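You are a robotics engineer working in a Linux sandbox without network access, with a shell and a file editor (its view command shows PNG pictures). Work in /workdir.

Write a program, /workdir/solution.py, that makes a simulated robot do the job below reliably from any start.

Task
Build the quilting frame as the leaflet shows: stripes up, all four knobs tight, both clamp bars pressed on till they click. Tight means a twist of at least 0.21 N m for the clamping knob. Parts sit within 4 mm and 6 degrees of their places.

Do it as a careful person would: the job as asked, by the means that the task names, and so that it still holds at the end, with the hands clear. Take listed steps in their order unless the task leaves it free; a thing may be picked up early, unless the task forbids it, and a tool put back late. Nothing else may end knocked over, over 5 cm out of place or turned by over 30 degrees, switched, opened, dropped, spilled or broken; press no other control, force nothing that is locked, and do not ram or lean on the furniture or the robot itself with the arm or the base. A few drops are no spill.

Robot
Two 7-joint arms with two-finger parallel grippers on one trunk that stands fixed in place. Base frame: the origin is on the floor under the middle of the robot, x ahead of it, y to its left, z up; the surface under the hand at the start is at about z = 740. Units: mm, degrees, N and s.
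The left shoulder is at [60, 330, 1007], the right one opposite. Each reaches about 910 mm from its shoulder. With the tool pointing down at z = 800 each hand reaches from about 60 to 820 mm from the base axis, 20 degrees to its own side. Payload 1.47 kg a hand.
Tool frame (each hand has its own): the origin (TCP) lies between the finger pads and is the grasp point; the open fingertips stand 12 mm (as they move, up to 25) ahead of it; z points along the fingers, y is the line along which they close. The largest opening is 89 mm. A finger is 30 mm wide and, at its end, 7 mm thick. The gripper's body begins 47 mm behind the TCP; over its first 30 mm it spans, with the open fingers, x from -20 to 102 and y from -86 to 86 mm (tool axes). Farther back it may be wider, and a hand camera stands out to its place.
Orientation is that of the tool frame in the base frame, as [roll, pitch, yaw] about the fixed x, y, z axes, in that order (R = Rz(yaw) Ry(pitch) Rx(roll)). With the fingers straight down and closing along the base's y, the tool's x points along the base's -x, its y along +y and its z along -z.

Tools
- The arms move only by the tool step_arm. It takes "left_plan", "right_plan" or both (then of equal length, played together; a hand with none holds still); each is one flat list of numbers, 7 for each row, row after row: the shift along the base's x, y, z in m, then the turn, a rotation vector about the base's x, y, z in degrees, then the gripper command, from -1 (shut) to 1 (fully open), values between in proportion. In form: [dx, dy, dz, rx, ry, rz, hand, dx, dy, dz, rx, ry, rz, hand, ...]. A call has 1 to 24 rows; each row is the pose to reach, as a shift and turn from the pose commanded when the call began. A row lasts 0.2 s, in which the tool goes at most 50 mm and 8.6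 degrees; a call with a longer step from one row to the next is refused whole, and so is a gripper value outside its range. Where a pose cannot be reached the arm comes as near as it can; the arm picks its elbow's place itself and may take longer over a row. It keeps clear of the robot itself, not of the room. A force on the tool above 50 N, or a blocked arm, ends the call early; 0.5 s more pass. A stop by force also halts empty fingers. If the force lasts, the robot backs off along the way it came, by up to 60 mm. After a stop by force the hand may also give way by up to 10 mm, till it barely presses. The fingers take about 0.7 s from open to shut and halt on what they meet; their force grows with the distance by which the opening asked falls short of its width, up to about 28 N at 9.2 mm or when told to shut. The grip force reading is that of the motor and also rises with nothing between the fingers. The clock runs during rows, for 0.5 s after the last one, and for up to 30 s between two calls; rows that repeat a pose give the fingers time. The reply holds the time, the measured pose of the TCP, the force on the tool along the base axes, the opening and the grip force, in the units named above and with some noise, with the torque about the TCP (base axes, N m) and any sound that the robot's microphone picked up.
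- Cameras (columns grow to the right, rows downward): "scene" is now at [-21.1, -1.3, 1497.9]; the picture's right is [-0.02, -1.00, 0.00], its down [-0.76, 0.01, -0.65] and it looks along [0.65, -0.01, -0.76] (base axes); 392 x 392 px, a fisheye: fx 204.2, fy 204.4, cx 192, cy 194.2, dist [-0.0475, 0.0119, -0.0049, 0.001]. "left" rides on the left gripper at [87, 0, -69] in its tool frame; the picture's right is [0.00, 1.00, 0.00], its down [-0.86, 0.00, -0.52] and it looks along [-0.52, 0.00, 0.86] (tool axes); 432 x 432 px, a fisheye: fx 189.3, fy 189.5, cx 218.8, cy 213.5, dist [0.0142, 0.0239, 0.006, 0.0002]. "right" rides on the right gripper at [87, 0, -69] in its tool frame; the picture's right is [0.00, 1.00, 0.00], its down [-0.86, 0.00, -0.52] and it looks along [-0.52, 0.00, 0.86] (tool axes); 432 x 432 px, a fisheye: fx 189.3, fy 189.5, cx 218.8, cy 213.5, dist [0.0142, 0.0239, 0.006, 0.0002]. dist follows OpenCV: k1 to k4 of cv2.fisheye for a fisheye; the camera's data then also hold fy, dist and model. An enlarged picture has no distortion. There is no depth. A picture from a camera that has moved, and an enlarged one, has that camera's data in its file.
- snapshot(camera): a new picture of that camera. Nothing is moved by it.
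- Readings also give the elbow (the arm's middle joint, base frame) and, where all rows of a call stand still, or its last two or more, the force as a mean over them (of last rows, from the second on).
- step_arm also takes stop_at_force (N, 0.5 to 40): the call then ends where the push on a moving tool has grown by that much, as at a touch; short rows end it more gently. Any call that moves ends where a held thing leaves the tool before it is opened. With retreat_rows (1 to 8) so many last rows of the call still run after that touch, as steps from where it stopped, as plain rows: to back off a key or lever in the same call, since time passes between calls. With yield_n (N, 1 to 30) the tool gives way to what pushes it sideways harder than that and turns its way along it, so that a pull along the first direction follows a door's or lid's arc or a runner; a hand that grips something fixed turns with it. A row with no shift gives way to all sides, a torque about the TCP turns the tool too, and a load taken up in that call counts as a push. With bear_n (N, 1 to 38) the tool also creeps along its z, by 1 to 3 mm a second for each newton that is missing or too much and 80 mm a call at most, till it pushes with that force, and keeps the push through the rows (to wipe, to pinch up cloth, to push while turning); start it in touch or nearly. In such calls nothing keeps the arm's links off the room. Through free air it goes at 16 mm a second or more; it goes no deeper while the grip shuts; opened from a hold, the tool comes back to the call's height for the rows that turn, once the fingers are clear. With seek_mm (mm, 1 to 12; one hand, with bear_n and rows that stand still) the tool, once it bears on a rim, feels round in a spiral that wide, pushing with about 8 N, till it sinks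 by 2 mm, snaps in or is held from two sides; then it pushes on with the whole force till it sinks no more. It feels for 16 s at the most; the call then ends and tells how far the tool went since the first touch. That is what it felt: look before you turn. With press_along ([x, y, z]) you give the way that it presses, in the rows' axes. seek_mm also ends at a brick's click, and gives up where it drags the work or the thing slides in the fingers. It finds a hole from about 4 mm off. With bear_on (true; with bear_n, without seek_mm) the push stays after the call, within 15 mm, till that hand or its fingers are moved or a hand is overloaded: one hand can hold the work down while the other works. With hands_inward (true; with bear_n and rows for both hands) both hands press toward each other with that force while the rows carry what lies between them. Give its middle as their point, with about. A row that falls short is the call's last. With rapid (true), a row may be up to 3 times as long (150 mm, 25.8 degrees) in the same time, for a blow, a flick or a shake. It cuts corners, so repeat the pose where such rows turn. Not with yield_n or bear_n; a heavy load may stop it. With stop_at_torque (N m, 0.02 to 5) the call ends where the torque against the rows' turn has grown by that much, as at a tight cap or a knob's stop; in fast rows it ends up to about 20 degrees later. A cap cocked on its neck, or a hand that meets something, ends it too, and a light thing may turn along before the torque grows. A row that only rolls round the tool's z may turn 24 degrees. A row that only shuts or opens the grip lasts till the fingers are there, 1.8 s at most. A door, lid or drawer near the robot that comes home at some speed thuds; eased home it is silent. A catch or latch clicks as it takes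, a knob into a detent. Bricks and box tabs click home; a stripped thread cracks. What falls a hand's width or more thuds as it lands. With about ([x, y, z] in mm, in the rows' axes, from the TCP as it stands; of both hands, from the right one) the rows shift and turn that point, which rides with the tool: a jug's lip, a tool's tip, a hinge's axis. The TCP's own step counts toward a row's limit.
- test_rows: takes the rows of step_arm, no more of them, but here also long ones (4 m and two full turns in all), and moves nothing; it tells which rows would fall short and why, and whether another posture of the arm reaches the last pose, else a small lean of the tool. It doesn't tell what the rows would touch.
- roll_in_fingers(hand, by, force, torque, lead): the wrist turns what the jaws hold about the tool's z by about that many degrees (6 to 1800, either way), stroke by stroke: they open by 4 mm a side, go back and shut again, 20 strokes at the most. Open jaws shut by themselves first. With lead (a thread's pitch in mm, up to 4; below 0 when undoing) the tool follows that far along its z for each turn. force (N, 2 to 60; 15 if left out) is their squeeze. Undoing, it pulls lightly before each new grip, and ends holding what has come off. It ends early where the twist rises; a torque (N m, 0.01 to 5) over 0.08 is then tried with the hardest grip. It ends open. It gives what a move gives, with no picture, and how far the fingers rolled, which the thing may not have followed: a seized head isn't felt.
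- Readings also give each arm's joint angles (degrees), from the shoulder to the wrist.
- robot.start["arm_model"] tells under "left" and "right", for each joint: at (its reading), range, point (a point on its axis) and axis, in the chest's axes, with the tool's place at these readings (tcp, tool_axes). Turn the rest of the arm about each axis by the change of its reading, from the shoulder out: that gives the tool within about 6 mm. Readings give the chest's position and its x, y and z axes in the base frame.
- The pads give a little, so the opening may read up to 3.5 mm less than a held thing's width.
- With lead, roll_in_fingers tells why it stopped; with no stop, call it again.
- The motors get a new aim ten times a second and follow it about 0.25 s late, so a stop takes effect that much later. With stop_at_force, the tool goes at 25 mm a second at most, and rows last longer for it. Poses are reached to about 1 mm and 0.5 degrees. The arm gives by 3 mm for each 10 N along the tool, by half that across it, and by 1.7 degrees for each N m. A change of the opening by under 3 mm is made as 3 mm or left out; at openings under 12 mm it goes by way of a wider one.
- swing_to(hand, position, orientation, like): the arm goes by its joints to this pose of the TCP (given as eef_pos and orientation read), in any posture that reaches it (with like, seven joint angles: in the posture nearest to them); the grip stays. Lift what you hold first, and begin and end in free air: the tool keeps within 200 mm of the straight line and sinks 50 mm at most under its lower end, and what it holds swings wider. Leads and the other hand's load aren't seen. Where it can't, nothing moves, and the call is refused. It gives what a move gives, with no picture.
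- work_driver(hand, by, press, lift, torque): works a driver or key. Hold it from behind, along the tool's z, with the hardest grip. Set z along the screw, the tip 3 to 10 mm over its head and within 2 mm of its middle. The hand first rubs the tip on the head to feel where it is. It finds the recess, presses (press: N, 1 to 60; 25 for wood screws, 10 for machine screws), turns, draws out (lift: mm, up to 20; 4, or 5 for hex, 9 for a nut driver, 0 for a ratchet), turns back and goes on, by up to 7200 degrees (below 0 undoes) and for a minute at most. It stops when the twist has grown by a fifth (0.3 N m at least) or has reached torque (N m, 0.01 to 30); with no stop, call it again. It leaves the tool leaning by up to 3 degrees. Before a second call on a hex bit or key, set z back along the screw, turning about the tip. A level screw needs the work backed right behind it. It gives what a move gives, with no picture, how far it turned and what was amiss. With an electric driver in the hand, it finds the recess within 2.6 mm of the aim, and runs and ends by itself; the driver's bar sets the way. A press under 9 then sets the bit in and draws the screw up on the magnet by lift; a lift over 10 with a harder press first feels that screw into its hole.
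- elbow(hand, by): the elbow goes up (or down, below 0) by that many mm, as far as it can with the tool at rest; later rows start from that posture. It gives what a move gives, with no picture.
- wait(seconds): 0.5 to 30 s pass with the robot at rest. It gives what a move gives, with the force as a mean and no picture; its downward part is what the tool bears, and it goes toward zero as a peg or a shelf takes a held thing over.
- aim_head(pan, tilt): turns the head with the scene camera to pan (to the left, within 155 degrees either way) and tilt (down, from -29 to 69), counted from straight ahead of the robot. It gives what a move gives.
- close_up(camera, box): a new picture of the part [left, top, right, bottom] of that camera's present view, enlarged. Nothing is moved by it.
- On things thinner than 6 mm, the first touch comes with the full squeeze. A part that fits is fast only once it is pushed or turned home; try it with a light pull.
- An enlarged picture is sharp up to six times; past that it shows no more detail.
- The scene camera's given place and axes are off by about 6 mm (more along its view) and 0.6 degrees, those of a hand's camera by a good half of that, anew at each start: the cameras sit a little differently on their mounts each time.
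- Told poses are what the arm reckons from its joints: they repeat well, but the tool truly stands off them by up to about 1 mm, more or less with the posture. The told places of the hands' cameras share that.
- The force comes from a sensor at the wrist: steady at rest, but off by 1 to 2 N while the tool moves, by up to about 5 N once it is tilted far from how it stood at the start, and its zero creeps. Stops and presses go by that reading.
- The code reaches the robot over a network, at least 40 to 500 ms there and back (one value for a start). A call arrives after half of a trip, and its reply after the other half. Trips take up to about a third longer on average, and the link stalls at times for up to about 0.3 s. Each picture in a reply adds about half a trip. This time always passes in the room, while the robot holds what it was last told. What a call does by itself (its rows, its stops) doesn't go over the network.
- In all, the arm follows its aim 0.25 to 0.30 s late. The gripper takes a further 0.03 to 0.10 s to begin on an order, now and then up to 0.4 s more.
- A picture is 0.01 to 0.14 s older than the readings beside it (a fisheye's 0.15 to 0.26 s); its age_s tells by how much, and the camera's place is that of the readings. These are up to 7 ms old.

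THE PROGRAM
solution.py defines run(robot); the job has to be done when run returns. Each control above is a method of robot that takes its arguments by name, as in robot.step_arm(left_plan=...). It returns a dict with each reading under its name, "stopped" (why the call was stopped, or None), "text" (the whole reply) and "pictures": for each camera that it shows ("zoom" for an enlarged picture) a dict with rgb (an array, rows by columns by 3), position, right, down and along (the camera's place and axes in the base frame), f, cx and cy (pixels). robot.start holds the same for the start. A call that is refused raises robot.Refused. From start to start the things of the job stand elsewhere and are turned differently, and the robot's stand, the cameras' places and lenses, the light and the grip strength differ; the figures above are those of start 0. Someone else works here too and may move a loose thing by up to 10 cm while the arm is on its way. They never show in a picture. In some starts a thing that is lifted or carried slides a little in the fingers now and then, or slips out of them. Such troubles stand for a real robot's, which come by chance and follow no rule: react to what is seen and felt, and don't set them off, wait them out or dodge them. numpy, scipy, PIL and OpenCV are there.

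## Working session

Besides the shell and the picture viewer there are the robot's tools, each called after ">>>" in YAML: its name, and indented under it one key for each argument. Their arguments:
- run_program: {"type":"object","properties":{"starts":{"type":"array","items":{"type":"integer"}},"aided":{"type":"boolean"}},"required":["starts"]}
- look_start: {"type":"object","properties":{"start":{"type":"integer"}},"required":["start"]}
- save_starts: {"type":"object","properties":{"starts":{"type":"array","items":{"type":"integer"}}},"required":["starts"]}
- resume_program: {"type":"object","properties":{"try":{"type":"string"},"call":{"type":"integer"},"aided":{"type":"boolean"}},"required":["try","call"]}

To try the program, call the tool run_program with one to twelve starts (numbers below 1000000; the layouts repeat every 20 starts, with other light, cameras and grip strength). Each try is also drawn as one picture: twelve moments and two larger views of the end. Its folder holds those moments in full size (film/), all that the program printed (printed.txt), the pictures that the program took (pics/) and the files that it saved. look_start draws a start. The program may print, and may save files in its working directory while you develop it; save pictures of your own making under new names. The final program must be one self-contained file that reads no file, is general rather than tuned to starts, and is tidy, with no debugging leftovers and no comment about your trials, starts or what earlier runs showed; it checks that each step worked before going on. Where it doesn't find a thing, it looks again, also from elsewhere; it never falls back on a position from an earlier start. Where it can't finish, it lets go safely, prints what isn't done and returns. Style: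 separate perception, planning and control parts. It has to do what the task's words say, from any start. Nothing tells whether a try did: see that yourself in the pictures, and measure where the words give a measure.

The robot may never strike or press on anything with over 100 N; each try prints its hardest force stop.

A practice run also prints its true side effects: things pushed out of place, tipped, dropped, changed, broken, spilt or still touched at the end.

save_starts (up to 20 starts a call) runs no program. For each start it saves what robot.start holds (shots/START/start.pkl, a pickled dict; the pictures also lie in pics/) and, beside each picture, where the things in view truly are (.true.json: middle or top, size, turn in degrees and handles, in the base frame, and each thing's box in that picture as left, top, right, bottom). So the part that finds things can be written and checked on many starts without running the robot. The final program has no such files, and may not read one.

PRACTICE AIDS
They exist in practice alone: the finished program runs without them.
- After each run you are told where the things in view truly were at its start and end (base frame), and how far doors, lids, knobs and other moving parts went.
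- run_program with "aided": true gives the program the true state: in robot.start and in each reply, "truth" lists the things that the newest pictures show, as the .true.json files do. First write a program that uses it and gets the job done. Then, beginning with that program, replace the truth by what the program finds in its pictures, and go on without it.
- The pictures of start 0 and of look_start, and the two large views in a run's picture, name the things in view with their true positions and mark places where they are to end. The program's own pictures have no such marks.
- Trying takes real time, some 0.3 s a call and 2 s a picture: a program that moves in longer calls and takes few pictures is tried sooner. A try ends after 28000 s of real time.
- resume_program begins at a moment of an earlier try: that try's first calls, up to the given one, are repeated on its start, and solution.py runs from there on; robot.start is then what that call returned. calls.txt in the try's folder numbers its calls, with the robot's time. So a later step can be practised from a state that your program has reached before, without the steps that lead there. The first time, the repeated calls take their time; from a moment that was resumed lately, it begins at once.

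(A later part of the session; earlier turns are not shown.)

```bash
cd /workdir; cat src/b_perception.py
```

```text
# ======================================================================================
# Perception: fitting the models to pictures
# ======================================================================================

RANDOM = np.random.default_rng(0)
DIRECTIONS = 8                      # edge directions told apart
LEVELS = 5                          # sizes of the evidence maps, each half of the one before
UNKNOWN = 0.3                       # evidence where the picture shows nothing of the table
MAT_COLOUR = np.array([0, 0.36, 0.26], np.float32)
NUDGES = motion(np.r_[np.zeros((1, 6)), 0.01 * np.eye(6)])
ON_FLAT = np.array([1, 1, 0.02, 0, 0, 1])       # the freedom of a thing that lies flat


def ramp(value, low, high):
    return np.clip((value - low) / (high - low), 0, 1)


def smoothed(rgb):
    return cv2.GaussianBlur(rgb.astype(np.float32), (0, 0), 0.7) + 12


def opposed(rgb):
    """Brightness, warmth (red against blue) and magenta (red and blue against green) of each pixel."""
    red, green, blue = rgb.transpose(2, 0, 1)
    return np.dstack([(red + green + blue) / 3, red - blue, (red + blue) / 2 - green])


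def colour_cast(rgb):
    """The camera's colour cast, judged by the mat; None where too little of it is in view."""
    colours = opposed(np.log(smoothed(rgb))).reshape(-1, 3)
    mat = colours[(colours[:, 2] > 0.17) & (colours[:, 1] > 0.1)]
    return (np.median(mat, 0) - MAT_COLOUR) * np.float32([0, 1, 1]) if len(mat) > 0.03 * len(colours) else None


def paint_maps(colours, hole_pixels):
    """How much each pixel looks like each paint."""
    bright, warm, magenta = colours.transpose(2, 0, 1)
    violet = magenta - 0.7 * warm
    size = int(hole_pixels) | 1
    dent = cv2.morphologyEx(bright, cv2.MORPH_BLACKHAT, np.ones((size, size), np.uint8))
    timber = ramp(warm, 0.08, 0.2) * ramp(magenta, 0.13, 0.06)
    neutral = ramp(abs(magenta), 0.13, 0.07)
    return [timber * ramp(magenta, 0.06, -0.02), timber * ramp(magenta, -0.08, -0.03),
            ramp(magenta, 0.1, 0.18) * ramp(violet, 0.2, 0.1), ramp(magenta, 0.1, 0.2) * ramp(violet, 0.09, 0.2),
            ramp(-magenta - 0.5 * warm, 0.1, 0.3) * ramp(magenta, -0.05, -0.13), neutral * ramp(warm, 0.1, -0.03),
            neutral * ramp(warm, 0.25, 0.12) * ramp(warm, -0.45, -0.3), ramp(dent, 0.12, 0.4)]


def edge_maps(image):
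    """How strong an edge runs through each pixel in each direction."""
    dx, dy = (cv2.Sobel(image, cv2.CV_32F, *order, scale=1 / 8) for order in ((1, 0), (0, 1)))
    xx, yy, xy = (dx * dx).sum(2), (dy * dy).sum(2), (dx * dy).sum(2)
    strength = np.sqrt(xx + yy)
    crest = ramp(strength / (cv2.dilate(strength, np.ones((3, 3))) + 1e-6), 0.5, 0.85)
    strength, across = ramp(strength, 0.012, 0.06) * crest, np.arctan2(2 * xy, xx - yy)
    return [strength * ramp(-np.cos(across - 2 * np.pi * k / DIRECTIONS), 0.55, 0.9) for k in range(DIRECTIONS)]


def blocked(eye, points, solids, margin):
    """Which points lie behind one of the solids, each grown by the margin, as seen from the eye."""
    rays = points - eye
    result = np.zeros(len(points), bool)
    for planes in solids:
        height, rate = planes[:, :3] @ eye + planes[:, 3] - margin, rays @ planes[:, :3].T
        meet = -height / np.where(abs(rate) < 1e-9, 1e-9, rate)
        result |= np.where(rate <= -1e-9, meet, 0).max(1) < np.where(rate > -1e-9, meet, 1).min(1).clip(max=1)
    return result


def camera_pose(picture):
    axes = np.array([picture[name] for name in ("right", "down", "along")], float).T
    pose = shift(*picture["position"])
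    pose[:3, :3] = Rotation.from_matrix(axes).as_matrix()
    return pose


def fisheye_pixels(picture, rays):
    """Where rays, given in the camera's axes, fall in a fisheye picture."""
    radius = np.maximum(length(rays[..., :2]), 1e-9)
    angle = np.arctan2(radius, rays[..., 2])
    scale = angle * np.polyval(np.r_[picture["dist"][::-1], 1], np.minimum(angle, 1.5) ** 2) / radius
    return rays[..., :2] * scale[..., None] * [picture["f"], picture["fy"]] + [picture["cx"], picture["cy"]]


class View:
    """A pinhole picture with maps of its edges and paints."""

    def __init__(self, rgb, cast, camera, focal, centre, distance, hand=(), shown=True):
        self.camera, self.eye, self.focal, self.centre = camera, camera[:3, 3], focal, np.array(centre)
        self.hand = list(hand)
        colours, linear = opposed(np.log(smoothed(rgb))) - cast, opposed(smoothed(rgb))
        self.image = linear * np.float32([1, 1, 2]) / cv2.GaussianBlur(linear[..., 0], (0, 0), 12)[..., None]
        self.size = np.array(colours.shape[1::-1])
        coarse = self.rays(np.stack(np.meshgrid(*(np.arange(2, n, 4) for n in self.size)), -1))
        covered = blocked(self.eye, self.eye + 500 * coarse.reshape(-1, 3), self.hand, 1.0).reshape(coarse.shape[:2])
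        self.shown = (cv2.resize(covered.astype(np.uint8), tuple(self.size)) == 0) & shown
        maps = np.dstack(edge_maps(self.image) + paint_maps(colours, 30 * focal / distance))
        maps[~self.shown] = UNKNOWN
        maps[[0, -1]] = maps[:, [0, -1]] = UNKNOWN
        self.maps = [(255 * maps).astype(np.uint8)]
        for _ in range(1, LEVELS):
            self.maps.append(cv2.pyrDown(cv2.dilate(self.maps[-1], np.ones((3, 3)))))

    @classmethod
    def overhead(cls, picture, camera, cast, middle, hand=(), pixels=640, mm=1.4):
        """A fisheye picture redrawn as if it were taken straight down, around a point of the table."""
        eye = camera[:3, 3]
        level, height = placed(turn(X, 180), eye), eye[2] - MAT_TOP
        centre = pixels / 2 - (middle[:2] - eye[:2]) * [1, -1] / mm
        u, v = np.meshgrid(np.arange(pixels) - centre[0], np.arange(pixels) - centre[1])
        source = fisheye_pixels(picture, np.dstack([u, -v, np.full(u.shape, -height / mm)]) @ camera[:3, :3])
        rgb = cv2.remap(picture["rgb"], source.astype(np.float32), None, cv2.INTER_CUBIC)
        side = len(picture["rgb"])
        shown = length(source - side / 2) < 0.48 * side
        return cls(rgb, cast, level, height / mm, centre, height, hand, shown)

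    def rays(self, pixels):
        flat = (pixels - self.centre) / self.focal
        return unit(np.concatenate([flat, np.ones_like(flat[..., :1])], -1)) @ self.camera[:3, :3].T

    def project(self, points):
        local = (points - self.eye) @ self.camera[:3, :3]
        return local[..., :2] * (self.focal / np.maximum(local[..., 2:], 1)) + self.centre

    def scale(self, point):
        """Pixels for each mm at that point."""
        return self.focal / max((point - self.eye) @ self.camera[:3, 2], 30)

    def sees(self, points):
        pixels = self.project(points)
        inside = ((pixels > 3) & (pixels < self.size - 4)).all(-1)
        u, v = np.clip(pixels, 0, self.size - 1).astype(int).T
        return inside & self.shown[v, u]

    def evidence(self, pixels, channel, level):
        maps = self.maps[level]
        cell = np.clip(pixels / 2 ** level + 0.5, 0, np.array(maps.shape[1::-1]) - 1).astype(np.int32)
        return maps[cell[..., 1], cell[..., 0], channel] / np.float32(255)

    def visible(self, shape, pose, others=()):
        """The shape cut down to the samples that this view shows."""
        def exposed(points):
            world = carry(pose, points)
            return self.sees(world) & ~blocked(eye, points, shape.solids, -0.4) & ~blocked(self.eye, world, others, -0.4)

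        eye = carry(inverse(pose), self.eye)
        edges = shape.edges[outlined(shape.edges, eye)]
        skin = (unit(eye - shape.skin[:, 0]) * shape.skin[:, 1]).sum(1) > 0.15
        skin[skin] = exposed(shape.skin[skin, 0])
        return Shape(rounded(edges[exposed(edges[:, 0])], eye), shape.skin[skin], shape.paint[skin], shape.solids)


def outlined(edges, eye):
    """Which edge samples show as a line from the eye (or eyes): outlines, and creases seen squarely."""
    sight = unit(eye[..., None, :] - edges[:, 0])
    first, second = (sight * edges[:, 2]).sum(-1), (sight * edges[:, 3]).sum(-1)
    bend = (edges[:, 2] * edges[:, 3]).sum(1)
    return (first * second < 0) | (np.minimum(first, second) > 0.2) & ((bend < 0.5) | (bend > 0.9999))


def rounded(edges, eye):
    """The edge samples moved to where their rounding shows them from the eye."""
    point, tangent, first, second, inward = edges.transpose(1, 0, 2)
    outward, aside = unit(first + second), unit(np.cross(eye - point, tangent))
    aside *= np.sign((aside * outward).sum(1, keepdims=True))
    crease = ((eye - point) * first).sum(1) * ((eye - point) * second).sum(1) > 0
    point = point + inward + length(inward)[:, None] / np.sqrt(2) * np.where(crease[:, None], outward, aside)
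    return np.stack([point, tangent, first, second, 0 * inward], 1)


def pixels_at(view, poses, points):
    return view.project(points @ poses[:, :3, :3].transpose(0, 2, 1) + poses[:, None, :3, 3])


def eyes_at(view, poses):
    return ((view.eye - poses[:, None, :3, 3]) @ poses[:, :3, :3])[:, 0]


def paint_score(view, shape, poses, level):
    """For each pose, how well the paints in the picture agree with the shape, from 0 to 1."""
    facing = eyes_at(view, poses) @ shape.skin[:, 1].T > (shape.skin[:, 0] * shape.skin[:, 1]).sum(1)
    weight = facing / np.bincount(shape.paint, minlength=len(PAINTS))[shape.paint] ** 0.75
    seen = view.evidence(pixels_at(view, poses, shape.skin[:, 0]), DIRECTIONS + shape.paint, level)
    return ((seen * weight).sum(1) + 0.1 * UNKNOWN) / (weight.sum(1) + 0.1)


def edge_score(view, shape, poses, level, weight):
    """For each pose, how much of the shape's edges the picture shows, from 0 to 1."""
    pixels = pixels_at(view, poses, shape.edges[:, 0])
    tangent = pixels_at(view, poses, shape.edges[:, 0] + shape.edges[:, 1]) - pixels
    direction = np.rint(np.arctan2(tangent[..., 1], tangent[..., 0]) * DIRECTIONS / np.pi).astype(int) % DIRECTIONS
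    return ((view.evidence(pixels, direction, level) * weight).sum(1) + 3 * UNKNOWN) / (weight.sum(-1) + 3)


def thinned(shape, edges, each_paint):
    """The shape with at most so many edge samples, and so many skin samples of each paint."""
    def some(indices, count):
        return RANDOM.permutation(indices)[:count]

    skin = np.concatenate([some(np.flatnonzero(shape.paint == paint), each_paint) for paint in PAINTS])
    return Shape(some(shape.edges, edges), shape.skin[skin], shape.paint[skin], shape.solids)


def climb(views, shape, pose, spread, others=()):
    """A random search, from wide to narrow, for the pose near this one that the views support best."""
    reach = spread[:3].max()
    for index in range(int(np.clip(np.log(reach / 0.4) / np.log(1.3), 3, 16))):
        if index % 3 == 0:
            shown = [thinned(view.visible(shape, pose, others), 110, 16) for view in views]
            moves = [(pixels_at(view, pose @ NUDGES, part.edges[:, 0]) / view.scale(pose[:3, 3])).reshape(7, -1)
                     for view, part in zip(views, shown)]
            slopes = np.concatenate([move[1:] - move[0] for move in moves], 1) / 0.01
            stiffness = slopes @ slopes.T / max(slopes.shape[1], 1)
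        scatter = inverse(np.diag(1 / np.maximum(spread, 1e-3) ** 2) + stiffness / reach ** 2)
        steps = RANDOM.normal(size=(190, 6)) @ np.linalg.cholesky(scatter).T
        steps[:41] = np.outer(np.linspace(-4, 4, 41), spread * [1, 0, 0, 0, 0, 0])
        poses, total = pose @ motion(steps), 0
        for view, part in zip(views, shown):
            level = int(np.clip(np.log2(reach * view.scale(pose[:3, 3]) / 1.2), 0, LEVELS - 1))
            total += 2 * edge_score(view, part, poses, level, np.ones(len(part.edges)))
            total += paint_score(view, part, poses, max(level - 1, 0))
        slide = steps[np.argmax(total[:41] - 1e-3 * abs(np.arange(-20, 21)))]
        step = steps[41 + np.argsort(total[41:])[-6:]].mean(0)
        pose, reach = pose @ motion(slide if abs(slide[0]) > 2 * reach else step), reach / 1.3
    return pose


def find_edges(view, edges, pose, window):
    """For each edge sample the picture's edge within the window: pixel, normal, pixels per mm and strength."""
    points, tangents = carry(pose, edges[:, 0]), edges[:, 1] @ pose[:3, :3].T
    pixels = view.project(points)
    tangent = unit(view.project(points + 0.1 * tangents) - pixels)
    normal = tangent[:, ::-1] * [-1, 1]
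    aside = unit(np.cross(view.eye - points, tangents))
    scale = 10 * abs(((view.project(points + 0.1 * aside) - pixels) * normal).sum(1))
    window = np.maximum(window * scale, 1.2)[:, None]
    half = int(min(2 * window.max(), 40)) + 2
    offsets = np.arange(-half, half + 1.0)
    grid = (pixels[:, None, None] + offsets[:, None, None] * normal[:, None, None]
            + np.array([-1.5, 0, 1.5])[:, None] * tangent[:, None, None]).reshape(len(edges), -1, 2)
    profile = cv2.remap(view.image, grid.astype(np.float32), None, cv2.INTER_LINEAR, borderMode=cv2.BORDER_REPLICATE)
    profile = profile.reshape(len(edges), -1, 3, 3).mean(2)
    slope = length(profile[:, 2:] - profile[:, :-2]) / 2
    before, here, after, offsets = slope[:, :-2], slope[:, 1:-1], slope[:, 2:], offsets[2:-2]
    merit = np.sqrt(np.minimum(here, 0.15)) * (here >= after) * (here > before) * np.exp(-0.5 * (offsets / window) ** 2)
    best = np.arange(len(edges)), merit.argmax(1)
    exact = 0.5 * (before[best] - after[best]) / np.minimum(before[best] - 2 * here[best] + after[best], -1e-6)
    found = pixels + (offsets[best[1]] + np.clip(exact, -0.5, 0.5))[:, None] * normal
    return found, normal, scale, ramp(here[best], 0.012, 0.06) * (merit[best] > 0)


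def refine(views, shape, pose, spread, others=(), expected=None):
    """The pose that lays the shape's edges on those of the pictures, held near the expected one by the spread."""
    expected = pose if expected is None else expected
    for window in (2.0, 1.4, 1.0, 0.7, 0.5):
        shown = [(view, view.visible(shape, pose, others).edges) for view in views]
        matches = [(view, edges[:, 0], find_edges(view, edges, pose, window)) for view, edges in shown if len(edges)]
        for _ in range(3):
            matrix = np.diag(1 / np.maximum(spread, 1e-3) ** 2)
            pull = -matrix @ step_of(inverse(expected) @ pose)
            for view, points, (found, normal, scale, strength) in matches:
                misses = ((pixels_at(view, pose @ NUDGES, points) - found) * normal).sum(-1) / scale
                slopes, noise = (misses[1:] - misses[0]) / 0.01, np.hypot(0.6, 1.0 / scale)
                weight = strength / noise ** 2 / (1 + (misses[0] / np.maximum(0.5 * window, 0.5 / scale)) ** 2)
                matrix += slopes * weight @ slopes.T
                pull -= slopes * weight @ misses[0]
            pose = pose @ motion(np.linalg.solve(matrix, pull))
    return pose


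def support(views, shape, pose, others=()):
    """How well the views bear a pose out, from 0 to 1, and the weight of the evidence for it."""
    hits, paints = [np.zeros(0)], []
    for view in views:
        part = view.visible(shape, pose, others)
        if len(part.edges):
            found, _, scale, strength = find_edges(view, part.edges, pose, 0.5)
            miss = length(found - view.project(carry(pose, part.edges[:, 0])))
            hits.append(np.sqrt(strength) * ramp(miss / np.maximum(0.5 * scale, 0.8), 2, 1))
            paints.append(paint_score(view, part, pose[None], 0)[0])
    hits = np.concatenate(hits)
    if len(hits) < 15:
        return 0.0, -np.inf
    paint = np.mean(paints)
    return float(hits.mean() * ramp(paint, 0.1, 0.65)), float((hits - 0.5).sum() + len(hits) * (paint - 0.8) / 2)


def best_fit(views, shape, starts, spread, others=()):
    """The best pose found from any of the starts, and its support."""
    fits = []
    for start in starts:
        pose = refine(views, shape, climb(views, shape, start, spread, others), spread, others)
        fits.append((pose, *support(views, shape, pose, others)))
    return max(fits, key=lambda fit: fit[2])[:2]


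def spreads(mm, degrees):
    return np.repeat([mm, degrees], 3).astype(float)


def lying(kind, lay, yaw, floor):
    """The pose of a thing that lies in that way on a floor, over the origin."""
    pose = turn(Z, yaw) @ turn(Y, lay[1]) @ turn(X, lay[0])
    return placed(pose, [0, 0, floor - carry(pose, kind.shape.points)[:, 2].min()])


def sweep(view, kind, lay, floor, spots, others):
    """The best few poses of a thing that lies in one way, out of all headings and spots."""
    def rough_score(part, poses, weight):
        return edge_score(view, part, poses, level, weight) * paint_score(view, part, poses, level - 1)

    pose, shape = lying(kind, lay, 0, floor), kind.shape
    above = carry(inverse(pose), [0, 0, 1e6])
    edges, skin = (~blocked(above, part[:, 0], shape.solids, -0.4) for part in (shape.edges, shape.skin))
    shape = Shape(shape.edges[edges], shape.skin[skin], shape.paint[skin], shape.solids)
    few, many = thinned(shape, 0, 10), thinned(shape, 160, 24)
    few.edges = RANDOM.permutation(shape.edges[outlined(shape.edges, above)])[:24]
    radius = length(carry(placed(pose, 0), shape.points)[:, :2]).max()
    level = 2 if radius < 200 else 3
    spots = np.c_[spots, np.full(len(spots), pose[2, 3])]
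    spots = spots[view.sees(spots)]
    paints = set(shape.paint) - {DARK}
    spots = spots[np.max([view.evidence(view.project(spots), DIRECTIONS + paint, 2) for paint in paints], 0) > 0.5]
    spots = spots[~blocked(view.eye, spots + 8 * Z, others, -3)]
    trials = []
    for yaw in np.arange(0, (360 if any(lay) else kind.symmetry) + 1e-3, min(np.degrees(2.5 * 2 ** level / radius), 30)):
        poses = placed(np.tile(turn(Z, yaw) @ pose, (len(spots), 1, 1)), spots)
        trials.append(poses[np.argsort(rough_score(few, poses, np.ones(len(few.edges))))[-80:]])
    poses = np.concatenate(trials)
    scores = np.concatenate([rough_score(many, chunk, outlined(many.edges, eyes_at(view, chunk)))
                             for chunk in np.array_split(poses, 6)])
    best = []
    for index in np.argsort(-scores)[:600]:
        if all(length(poses[index, :3, 3] - other[:3, 3]) > 14 for other, _ in best):
            best.append((poses[index], scores[index]))
    return best


def search(views, kind, spots, floors, lays, known):
    """Things of one kind that wide views show at these spots, apart from known things; the likeliest first."""
    others, shape, found = solids_of(known), kind.shape, []
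    spread = spreads(5, 10) * ([1, 1, 0.3, 0.4, 0.4, 1] if kind in PARTS else ON_FLAT)
    for view in views:
        starts = [start for lay in lays for floor in floors for start in sweep(view, kind, lay, floor, spots, others)]
        for start, _ in sorted(starts, key=lambda start: -start[1])[:2 * kind.count + 2 * len(lays)]:
            pose, score = best_fit([view], shape, [start], spread, others)
            found.append(Thing(kind, pose, score * trust(view, shape, pose, others)))
    found = distinct(found, known)[:2 * kind.count + 2]
    for thing in found:
        weights = np.array([trust(view, shape, thing.pose, others) ** 4 for view in views])
        scores = [best_fit([view], shape, [thing.pose], spread * 0.6, others)[1] if weight > 0.05 else 0
                  for view, weight in zip(views, weights)]
        thing.score = (thing.score + weights @ scores) / (1 + weights.sum())
    return distinct(found, known)


def trust(view, shape, pose, others):
    """How good a look a view gives at a thing: whole and from above is best."""
    points = carry(pose, shape.edges[outlined(shape.edges, carry(inverse(pose), view.eye)), 0])
    shown = np.mean(view.sees(points) & ~blocked(view.eye, points, others, -1))
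    return ramp(shown, 0.1, 0.9) * ramp(angle_between(view.eye - pose[:3, 3], Z), 100, 35)


def distinct(things, known):
    kept = []
    for thing in sorted(things, key=lambda thing: -thing.score):
        if not any(overlap(thing, other) for other in kept + list(known)):
            kept.append(thing)
    return kept


def solids_of(things):
    return [planes for thing in things for planes in thing.shape.solids]


def overlap(first, second):
    """Whether two things would take up much the same room."""
    points = first.shape.points
    inside = np.min([depth(planes, points) for planes in second.shape.solids], 0)
    return np.mean(inside < 5) > 0.3 if first.kind is second.kind else np.mean(inside < -3) > 0.08


def find_mat(views):
    """The mat, from the rectangle around the maroon that overhead views show."""
    points = []
    for view in views:
        maroon = cv2.erode(view.maps[0][..., DIRECTIONS + MAROON], np.ones((7, 7))) > 200
        rays = view.rays(np.argwhere(maroon)[::5, ::-1])
        steep = rays[:, 2] < -0.55
        points.append((view.eye + rays[steep] * ((MAT_TOP - view.eye[2]) / rays[steep, 2:]))[:, :2])
    points = np.concatenate(points).astype(np.float32)
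    if len(points) < 1000:
        return None
    middle, size, angle = cv2.minAreaRect(points)
    yaw = wrap(2 * (angle + 90 * (size[0] > size[1]))) / 2
    return Thing(MAT, shift(*middle, MAT_TOP) @ turn(Z, yaw), 1.0)


def find_leaflet(views, mat, known):
    """The leaflet, which stands somewhere behind the mat."""
    starts = [mat.pose @ shift(x, y, TABLE_TOP - MAT_TOP) for x in (190, 230) for y in range(-160, 161, 80)]
    return Thing(LEAFLET, *best_fit(views, LEAFLET.shape, starts, np.array([20, 35, 0, 0, 0, 5]), solids_of(known)))


def attitudes(kind):
    """Turns of a part after which it may look much the same from afar."""
    if kind is KNOB:
        return [turn(Z, yaw) @ turn(X, roll) for roll, count in ((0, 1), (55, 5), (110, 6), (180, 1))
                for yaw in np.arange(count) * 360 / count]
    if kind is LEG:
        return [turn(Z, yaw) for yaw in (0, 30, 60)]
    return [turn(X, roll) for roll in {BAR: range(0, 360, 45), LONG_RAIL: (0, 180)}.get(kind, (0,))]


def pin_down(views, thing, mm, others=()):
    """The thing's pose from close views, when it is known to within about so many mm."""
    shape, starts = thing.kind.shape, [thing.pose @ attitude for attitude in attitudes(thing.kind)]
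    pose, _ = best_fit(views, shape, starts * (1 + (len(starts) < 3)), spreads(mm, 15), others)
    return Thing(thing.kind, *best_fit(views, shape, [pose, pose], spreads(2.5, 6), others))


def calibrate(views, base):
    """The correction to a hand camera's told pose that makes its views of the base agree, and the base."""
    corners = np.array([[x, y, 11] for x in (-72, 72) for y in (-115, 115)], float)
    seen = []
    for view in views:
        pose, score = best_fit([view], BASE.shape, [base.pose] * 4, np.array([8, 8, 8, 0.5, 0.5, 1.5]))
        if score > 0.72:
            seen.append((view.camera, carry(inverse(view.camera) @ pose, corners)))

    def base_pose(values):
        return base.pose @ motion([values[6], values[7], 0, 0, 0, values[8]])

    def misses(values):
        wanted = carry(base_pose(values), corners)
        errors = [carry(camera @ motion(values[:6]), points) - wanted for camera, points in seen]
        return np.r_[np.ravel(errors) / 0.5, values[:6] / spreads(4, 0.4)]

    if len(seen) < 3:
        return None
    fit = least_squares(misses, np.zeros(9), loss="soft_l1")
    return (motion(fit.x[:6]), base_pose(fit.x)) if abs(fit.fun).mean() < 1.5 else None
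```

```bash
cd /workdir; cat dev/x0.py; cat dev/lib.py; cat dev/t_survey.py; cat dev/t_pin.py; cat dev/t_cal.py; cat dev/util.py; cat dev/mont.py
```

```text
import numpy as np, cv2, pickle, time, os
from scipy.spatial.transform import Rotation as Rot
def Rz(a): return Rot.from_euler('z',a,degrees=True).as_matrix()
def Rx(a): return Rot.from_euler('x',a,degrees=True).as_matrix()
def Ry(a): return Rot.from_euler('y',a,degrees=True).as_matrix()
DOWN=np.diag([-1.,1,-1])
def down(psi,pitch=0): return Rz(psi)@DOWN@Ry(pitch)
LOG=[]
class Arm:
    def __init__(s,robot,side,state):
        s.robot=robot;s.side=side;s.st=state;s.g=s.opening if s.st['r'][side+'_gripper_force']<5 else 0
    @property
    def r(s): return s.st['r']
    @property
    def p(s): return np.array(s.r[s.side+'_eef_pos'],float)
    @property
    def R(s): return Rot.from_euler('xyz',s.r[s.side+'_orientation'],degrees=True).as_matrix()
    @property
    def opening(s): return s.r[s.side+'_opening']
    def show(s,tag=''):
        r=s.r;d=s.side
        extra=[l for l in r['text'].split('\n') if not l.startswith(('time_s','left_','right_','chest','head','left joints','right joints'))]
        print(tag,d[0],'t',r['time_s'],r[d+'_eef_pos'],r[d+'_orientation'],'F',r[d+'_ft_force'],'T',r[d+'_wrist_torque'],'op',r[d+'_opening'],r[d+'_gripper_force'],' | '.join(extra).replace('the force on the tool changed by as much as was asked','FORCE').replace("; the commanded pose now lies on the row's line, as far along as the tool got",''))
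    def rows(s,rows,**kw):
        flat=[]
        for d,w,g in rows: flat+=[*(np.array(d)/1000),*w,float(np.clip(g/44.5-1,-1,1))]
        s.st['r']=s.robot.step_arm(**{s.side+'_plan':[float(x) for x in flat]},**kw); return s.r
    def go(s,p=None,R=None,g=None,step=45,hold=1,**kw):
        if g is not None: s.g=g
        p=s.p if p is None else np.array(p,float); R=s.R if R is None else R
        while True:
            d=p-s.p; w=Rot.from_matrix(R@s.R.T).as_rotvec(degrees=True)
            n=max(1,int(np.ceil(max(np.linalg.norm(d)/step,np.linalg.norm(w)/8.4))))
            m=min(n,24-hold)
            s.rows([(d*k/n,w*k/n,s.g) for k in list(range(1,m+1))+[m]*hold],**kw)
            if m==n or s.r['stopped']: return s.r
    def rel(s,d,n=1,w=(0,0,0),hold=0,**kw):
        return s.rows([(np.array(d)*k/n,np.array(w)*k/n,s.g) for k in list(range(1,n+1))+[n]*hold],**kw)
    def grip(s,g):
        s.g=g; return s.rows([((0,0,0),(0,0,0),g)])
    def call(s,name,**kw):
        s.st['r']=getattr(s.robot,name)(hand=s.side,**kw); return s.r
    def snap(s,tag=''):
        r=s.robot.snapshot(camera=s.side); pic=r['pictures'][s.side]; s.pic=pic
        LOG.append(dict(tag=tag,side=s.side,p=s.p,R=s.R,pic=pic,truth=r.get('truth'),opening=s.opening)); return r
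    def zoom(s,box,tag=''):
        r=s.robot.close_up(camera=s.side,box=[int(b) for b in box]); pic=r['pictures']['zoom']
        LOG.append(dict(tag=tag,side=s.side,p=s.p,R=s.R,pic=pic,truth=r.get('truth'),box=box,opening=s.opening)); return r
    def zoom_at(s,P,rad,tag=''):
        q=s.R.T@(np.array(P)-s.p)-[87,0,-69]
        c=np.array([q[1],q@[-.855,0,-.519],q@[-.519,0,.855]])
        th=np.arctan2(np.hypot(c[0],c[1]),c[2]); uv=c[:2]/max(np.hypot(c[0],c[1]),1e-9)*th*(1+.0142*th**2+.0239*th**4)*189.3+[218.8,213.5]
        h=max(20,189.3*np.arctan(rad/np.linalg.norm(c)))
        return s.zoom(np.clip([uv[0]-h,uv[1]-h,uv[0]+h,uv[1]+h],0,431),tag)
def arms(robot):
    st={'r':robot.start}; return Arm(robot,'left',st),Arm(robot,'right',st)
def save(): pickle.dump(LOG,open('log.pkl','wb'))

def tr(r,name,near=None):
    T=[t for t in r.get('truth',[]) if t['name']==name]
    if near is not None: T=sorted(T,key=lambda t:np.linalg.norm(np.array(t['centre'])-near))[:1]
    return [(t['centre'],t['yaw'],t['tilt']) for t in T]
import sys,time;sys.path.insert(0,'/workdir/dev')
from util import *
import pickle,glob
exec(open('/workdir/src/a_geometry.py').read());exec(open('/workdir/src/b_perception.py').read())
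np.set_printoptions(precision=2,suppress=True,linewidth=200)
NAMES={'frame base':BASE,'frame leg':LEG,'short rail':SHORT_RAIL,'striped long rail':LONG_RAIL,'clamping knob':KNOB,'clamp bar':BAR,'bar rest':REST,'red project board':MAT,'quilting frame leaflet':LEAFLET}
_init=View.__init__
def _keep(self,rgb,*a,**k): self.rgb=rgb;_init(self,rgb,*a,**k)
View.__init__=_keep
def toolpose(l):
    T=np.eye(4);T[:3,:3]=l['R'];T[:3,3]=l['p'];return T
def alltruth(L):
    T={}
    for l in L:
        for t in l['truth'] or []: T[(t['name'],tuple(np.round(np.array(t['centre'])/6)))]=t
    return [t for t in T.values() if t['name'] in NAMES]
def draw(view,things,rgb=None,s=1.5,others=()):
    if rgb is None:
        rgb=view.rgb
    im=cv2.resize((np.sqrt(rgb[:,:,::-1]/255)*255).astype(np.uint8),None,fx=s,fy=s,interpolation=cv2.INTER_CUBIC)
    for t in things:
        e=view.visible(t.kind.shape,t.pose,others).edges
        for u,v in (view.project(carry(t.pose,e[:,0]))+.5)*s-.5: cv2.circle(im,(int(u*8),int(v*8)),8,(0,255,0) if t.score>.5 else (0,0,255),-1,cv2.LINE_AA,3)
        u,v=view.project(t.position)*s;cv2.putText(im,f'{t.kind.name[:3]}{t.score:.2f}',(int(u)+8,int(v)),0,.45,(0,255,255),1)
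    return im
def closeview(l,corr=np.eye(4),cast=0,dist=200):
    pic=l['pic'];return View(pic['rgb'],cast,camera_pose(pic)@corr,pic['f'],(pic['cx'],pic['cy']),dist,hand_shape(round(l['opening'])).at(toolpose(l)).solids[:8])
def load(r):
    d=glob.glob(f'/workdir/runs/01[01]_start{r}')[-1];L=pickle.load(open(d+'/log.pkl','rb'));return d,L,alltruth(L)
RUNS=[3,8,20,25,26,27,29,33,34,35,36,37,38,39]
from lib import *
import multiprocessing as mp
C=pickle.load(open('cal.pkl','rb'))
def one(r):
    d,L,TR=load(r);t0=time.time()
    B=np.array([t for t in TR if t['name']=='frame base'][0]['centre']);V=[]
    for l in [l for l in L if l['tag']=='survey' and 'box' not in l]:
        pic=l['pic'];corr,cast=C[r,l['side']];cam=camera_pose(pic)@corr
        V.append(View.overhead(pic,cam,cast,cam[:3,3]-60*l['R'][:,0],hand_shape(89).at(toolpose(l)).solids[:8]))
    mat=find_mat(V)
    g=np.stack(np.meshgrid(np.arange(-260,220,7.),np.arange(-560,560,7.)),-1).reshape(-1,2)+B[:2]
    known=[];line=f'{r} mat{mat.position[:2]-B[:2]-[-45,0]} {heading(mat.pose[:3,0]):.0f}'
    for k in (BASE,LONG_RAIL,LEG,SHORT_RAIL,KNOB,BAR,REST,LEAFLET):
        gg=g[g[:,0]>B[0]+115] if k is LEAFLET else g[(abs(g[:,0]-B[0]+45)<155)&(abs(g[:,1]-B[1])<430)] if k is REST else g
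        F=[find_leaflet(V,mat,known)] if k is LEAFLET else search(V,k,gg,[740 if k is LEAFLET else 746],k.lays if k in(KNOB,BAR) else k.lays[:1],known)
        line+=' |'+k.name[:5]
        for i,f in enumerate(F[:k.count+1]):
            dd=min([length(np.array(t['centre'][:2])-f.position[:2]) for t in TR if NAMES[t['name']] is k]+[999])
            line+=f' {"/" if i==k.count else ""}{f.score*100:.0f}'+(f'({dd:.0f})' if dd>5 and k is not LEAFLET and i<k.count else '')
        if k is LEAFLET and F: line+=f' {np.round(F[0].position[:2]-B[:2])} {heading(F[0].pose[:3,0]):.0f}'
        known+=[f for f in F[:k.count] if f.score>.3]
    pickle.dump([(t.kind.name,t.pose,t.score) for t in known+[mat]],open(f'/tmp/known{r}.pkl','wb'))
    return line+f' {time.time()-t0:.0f}s',[draw(v,known,s=1) for v in V]
if __name__=='__main__':
    R=[int(a) for a in sys.argv[1:]] or RUNS
    with mp.Pool(2) as p: res=p.map(one,R)
    for l,_ in res: print(l)
    montage([i for _,ims in res[:3] for i in ims],'/workdir/m0.png',4,500)
from lib import *
import multiprocessing as mp
C=pickle.load(open('cal.pkl','rb'))
KN={k.name:k for k in NAMES.values()}
def one(r):
    d,L,TR=load(r);known=[Thing(KN[n],p,s) for n,p,s in pickle.load(open(f'/tmp/known{r}.pkl','rb'))]
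    out=[];ims=[]
    for tag,kind in(('bar',BAR),):
        Z_=[l for l in L if l['tag']==tag]
        for a,b in zip(Z_[::2],Z_[1::2]):
            if r in(26,38) and a['side']=='left': continue
            V=[closeview(l,*C[r,l['side']]) for l in(a,b)]
            f=lambda p:length(V[0].project(np.array(p))-216)+length(V[1].project(np.array(p))-216)
            t=min([t for t in known if t.kind is kind],key=lambda t:f(t.position));tt=min([t for t in TR if NAMES[t['name']] is kind],key=lambda t:f(t['centre']))
            t0=time.time();others=solids_of([k for k in known if k is not t and k.kind not in(MAT,REST)]);n=pin_down(V,t,8,others)
            c=carry(n.pose,[0,0,-4 if kind is BAR else 0]);dt=tilt(n.pose)-tt['tilt']
            bad=length(c-tt['centre'])>2.5 or abs(dt)>3.5 or n.score<.6
            out.append(f"{tag[0]}{n.score*100:.0f}:{length(c-tt['centre']):.1f},{tt['tilt']}{dt:+.0f}"+('!' if bad else ''))
            if bad: ims+=[draw(v,[n],s=1) for v in V]
    return f'{r} '+' '.join(out)+f' {time.time()-t0:.1f}s',ims
if __name__=='__main__':
    R=[int(a) for a in sys.argv[1:]] or RUNS
    with mp.Pool(2) as p: res=p.map(one,R)
    for l,_ in res: print(l)
    ims=[i for _,ims in res for i in ims][:24]
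    if ims: montage(ims,'/workdir/m0.png',4,480)
from lib import *
C={}
for r in RUNS:
    d,L,TR=load(r);b=[t for t in TR if t['name']=='frame base'][0]
    base=Thing(BASE,shift(*b['centre'])@turn(Z,b['yaw']+90)@motion([5,-5,0,0,0,1]))
    for side in('left','right'):
        cast=colour_cast([l for l in L if l['side']==side][0]['pic']['rgb'])
        V=[closeview(l,cast=cast,dist=300) for l in L if l['tag']=='cal' and l['side']==side]
        res=calibrate(V,base)
        if res is None: print(r,side,'FAIL');C[r,side]=(np.eye(4),cast);continue
        C[r,side]=(res[0],cast)
        V=[closeview(l,res[0],cast,300) for l in L if l['tag']=='cal' and l['side']==side]
        P=[refine([v],BASE.shape,res[1],ON_FLAT*2) for v in V]
        print(r,side[0],step_of(res[0]),res[1][:2,3]-b['centre'][:2],'rms',np.std([p[:2,3] for p in P],0),np.array([support([v],BASE.shape,p)[0] for v,p in zip(V,P)]))
pickle.dump(C,open('cal.pkl','wb'))
import json,glob,cv2,numpy as np,pickle,os
def loadpic(p):
    j=json.load(open(p[:-4]+'.json')); j['rgb']=cv2.imread(p)[:,:,::-1].copy()
    for k in('position','right','down','along'): j[k]=np.array(j[k],float)
    return j
def ray(j,u,v):
    x=(u-j['cx'])/j['f']; y=(v-j['cy'])/j.get('fy',j['f'])
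    if j.get('model')=='fisheye':
        x,y=cv2.fisheye.undistortPoints(np.array([[[x,y]]],float),np.eye(3),np.array(j['dist']))[0,0]
    return j['right']*x+j['down']*y+j['along']
def onz(j,u,v,z):
    d=ray(j,u,v); return j['position']+d*(z-j['position'][2])/d[2]
def montage(ims,out,cols=3,size=None):
    ims=[cv2.imread(i) if isinstance(i,str) else i for i in ims]
    if size: ims=[cv2.resize(i,(size,int(size*i.shape[0]/i.shape[1])),interpolation=cv2.INTER_CUBIC if size>i.shape[1] else cv2.INTER_AREA) for i in ims]
    H=max(i.shape[0] for i in ims);W=max(i.shape[1] for i in ims)
    ims=[np.pad(i,((0,H-i.shape[0]),(0,W-i.shape[1]),(0,0))) for i in ims]
    while len(ims)%cols: ims.append(ims[0]*0)
    cv2.imwrite(out,np.vstack([np.hstack(ims[i:i+cols]) for i in range(0,len(ims),cols)]))
import sys,glob,cv2
from util import *
# mont.py run cols size idx...
run=glob.glob(f'/workdir/runs/{sys.argv[1]}*')[0]; cols=int(sys.argv[2]); size=int(sys.argv[3])
fs=sorted(glob.glob(run+'/pics/*.png'))
if len(sys.argv)>4:
    sel=[]
    for a in sys.argv[4:]:
        lo,hi=(a.split('-')+[a])[:2]
        sel+=[f for f in fs if int(lo)<=int(os.path.basename(f).split('_')[0])<=int(hi)]
    fs=sel
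else: fs=[f for f in fs if not os.path.basename(f).startswith('000')]
ims=[]
for f in fs:
    i=cv2.resize(cv2.imread(f),(size,size),interpolation=cv2.INTER_CUBIC if size>432 else cv2.INTER_AREA); cv2.putText(i,os.path.basename(f)[:-4],(3,14),0,0.5,(0,255,255),1); ims.append(i)
montage(ims,'/workdir/m0.png',cols)
```

```bash
cd /workdir; cat dev/e7.py; echo ------; cat dev/e8.py; echo -----; ls runs/011_start20 runs/011_start20/pics | head -80; ls shots shots/0 shots/0/pics
```

```text
def run(robot):
    L,R=arms(robot)
    L.g=50;L.rel([0,0,80],n=2);L.go([400,200,980],down(0))
    A=R;S=np.array([397.2,-294.8])
    A.go([316,-164,940],down(0),g=55);A.go([316,-164,777],hold=2);A.grip(0)
    A.go([316,-164,920]);A.go([*S,920]);A.go([*S,896],hold=2)
    A.rel([0,0,-12],n=6,stop_at_force=4);A.show('down')
    def stroke(deg,rate=24,**kw):
        n=int(np.ceil(abs(deg)/rate));return A.rel([0,0,0],n=n,w=(0,0,-deg),**kw)
    stroke(320,stop_at_torque=0.15);A.show('first');tot=320
    for k in range(8):
        try:
            A.rows([((0,0,0),(0,0,0),42)]+[((0,0,0),(0,0,320*i/8),42) for i in range(1,9)],rapid=True)
        except robot.Refused as e:
            print(e);A.rows([((0,0,0),(0,0,0),42)]+[((0,0,0),(0,0,320*i/14),42) for i in range(1,15)])
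        A.show('back');y0=A.r['right_orientation'][2]
        A.g=0;A.rows([((0,0,-1.1),(0,0,0),42),((0,0,-1.1),(0,0,0),0)]+[((0,0,-1.1),(0,0,-320*i/14),0) for i in range(1,15)],stop_at_torque=0.15);A.show('fwd')
        tot+=(y0-A.r['right_orientation'][2])%360
        if A.r['stopped']: break
    print('tot',tot)
    for k in range(14):
        A.rel([0,0,0],n=2);A.show('still')
        if abs(A.r['right_wrist_torque'][2])>.36: break
        stroke(4,hold=2);A.show('slow')
    A.grip(50);A.show('open');A.rel([0,0,60],n=2);print(tr(A.zoom_at([*S,870],35,'held'),'clamping knob',A.p))
    stroke(-((180-A.r['right_orientation'][2])%360));A.go([330,-400,1000],down(0))
    A=L;Rb=Rz(16)@Ry(11)
    c=np.array([546,209,759.]);Rt=Rb@DOWN;P=c+Rb[:,2]*24
    A.go(P+[0,0,120],Rt,g=45);A.go(P+Rb[:,2]*25);A.go(P,stop_at_force=4);A.grip(0)
    A.go(P+[0,0,150]);A.go([350,50,1050],down(90));A.go([350,50,1050],Ry(50)@down(90),hold=3);A.show()
    r=robot.snapshot(camera='scene');c=r['pictures']['scene'];q=A.p+A.R[:,2]*20-c['position'];q=np.array([q@c['right'],q@c['down'],q@c['along']])
    uv=q[:2]/np.hypot(*q[:2])*np.arctan2(np.hypot(*q[:2]),q[2])*204+[192,194]
    r=robot.close_up(camera='scene',box=[int(x) for x in(*(uv-38),*(uv+38))]);print(tr(r,'clamp bar'))
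    A.go([350,50,950],down(90));A.go([396.6,-179.2,950],down(90.6));A.go([396.6,-179.2,900],hold=3)
    print(tr(A.snap('heldbar'),'clamp bar',A.p));A.show()
    A.rel([0,0,-30],n=10,stop_at_force=5);A.show('touch');print(tr(A.snap('heldbar'),'clamp bar',A.p))
    for f in (12,20,28,35):
        A.rel([0,0,0],n=6,bear_n=f);A.show(f'bear{f}');print(tr(A.snap('heldbar'),'clamp bar',A.p))
        if 'click' in A.r['text']: break
    A.grip(45);A.rel([0,0,70],n=2);print(tr(A.snap('heldbar'),'clamp bar',A.p))
    save()
------
def run(robot):
    L,R=arms(robot)
    T={}
    for t in robot.start['truth']: T.setdefault(t['name'],[]).append(t)
    B=np.array(T['frame base'][0]['centre']);B[2]=770
    known={}
    def note(r):
        for t in r.get('truth',[]): known[(t['name'],tuple(np.round(np.array(t['centre'])/15)))]=t
    note(robot.start)
    def cam(A,c,psi,tilt=np.eye(3)):
        Rt=tilt@down(psi);A.go(np.array(c)-Rt@[87,0,-69],Rt,hold=2)
        if 'reach' in A.r['text']: A.show('REACH')
    R.go([330,-430,1060],down(-30))
    for A,s in((L,1),(R,-1)):
        cam(A,[B[0]-150,B[1]+s*130,1040],s*10);note(A.snap('survey'));note(A.zoom_at([B[0],B[1]+s*270,760],190,'survey'));A.zoom_at(B,175,'cal')
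        cam(A,[B[0]-40,B[1]+s*250,1040],s*80);note(A.snap('survey'))
        things=[t for t in known.values() if (t['centre'][1]-B[1])*s>0]
        bar=[t for t in things if t['name']=='clamp bar'][0];c=np.array(bar['centre'])
        cam(A,[*(c[:2]+[-20,-s*110]),950],s*80);A.zoom_at(c,105,'bar');
        cam(A,[*(c[:2]+[-100,0]),930],s*20);A.zoom_at(c,105,'bar')
        ks=sorted([t for t in things if t['name']=='clamping knob'],key=lambda t:-t['tilt'])
        for i,k in enumerate(ks):
            if i and not k['tilt']: break
            c=np.array(k['centre'])
            cam(A,[*(c[:2]+[0,0]),960],s*50);A.zoom_at(c,35,'knob')
            cam(A,[*(c[:2]+[0,-s*100]),940],s*90);A.zoom_at(c,35,'knob')
        cam(A,[B[0]-60,B[1]+s*10,1040],s*40);A.zoom_at(B,175,'cal')
        cam(A,[B[0]-30,B[1]+s*170,1010],s*40,Rx(-s*30));A.zoom_at(B,175,'cal')
        cam(A,[B[0]-10,B[1]+s*40,1040],s*200);A.zoom_at(B,175,'cal')
        A.go([330,s*430,1060],down(s*90))
    save()
-----
runs/011_start20:
calls.txt
film
film.png
log.pkl
pics
printed.txt
solution.py

runs/011_start20/pics:
000_left.json
000_left.png
000_right.json
000_right.png
000_scene.json
000_scene.png
003_left.json
003_left.png
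004_zoom.json
004_zoom.png
005_zoom.json
005_zoom.png
008_left.json
008_left.png
010_zoom.json
010_zoom.png
012_zoom.json
012_zoom.png
015_zoom.json
015_zoom.png
017_zoom.json
017_zoom.png
019_zoom.json
019_zoom.png
022_zoom.json
022_zoom.png
025_zoom.json
025_zoom.png
029_right.json
029_right.png
030_zoom.json
030_zoom.png
031_zoom.json
031_zoom.png
033_right.json
033_right.png
035_zoom.json
035_zoom.png
038_zoom.json
038_zoom.png
040_zoom.json
040_zoom.png
042_zoom.json
042_zoom.png
045_zoom.json
045_zoom.png
047_zoom.json
047_zoom.png
050_zoom.json
050_zoom.png
shots:
0
1
10
11
12
13
14
15
16
17
18
19
2
3
4
5
6
7
8
9

shots/0:
pics
start.pkl

shots/0/pics:
000_left.json
000_left.png
000_left.true.json
000_right.json
000_right.png
000_right.true.json
000_scene.json
000_scene.png
000_scene.true.json
```

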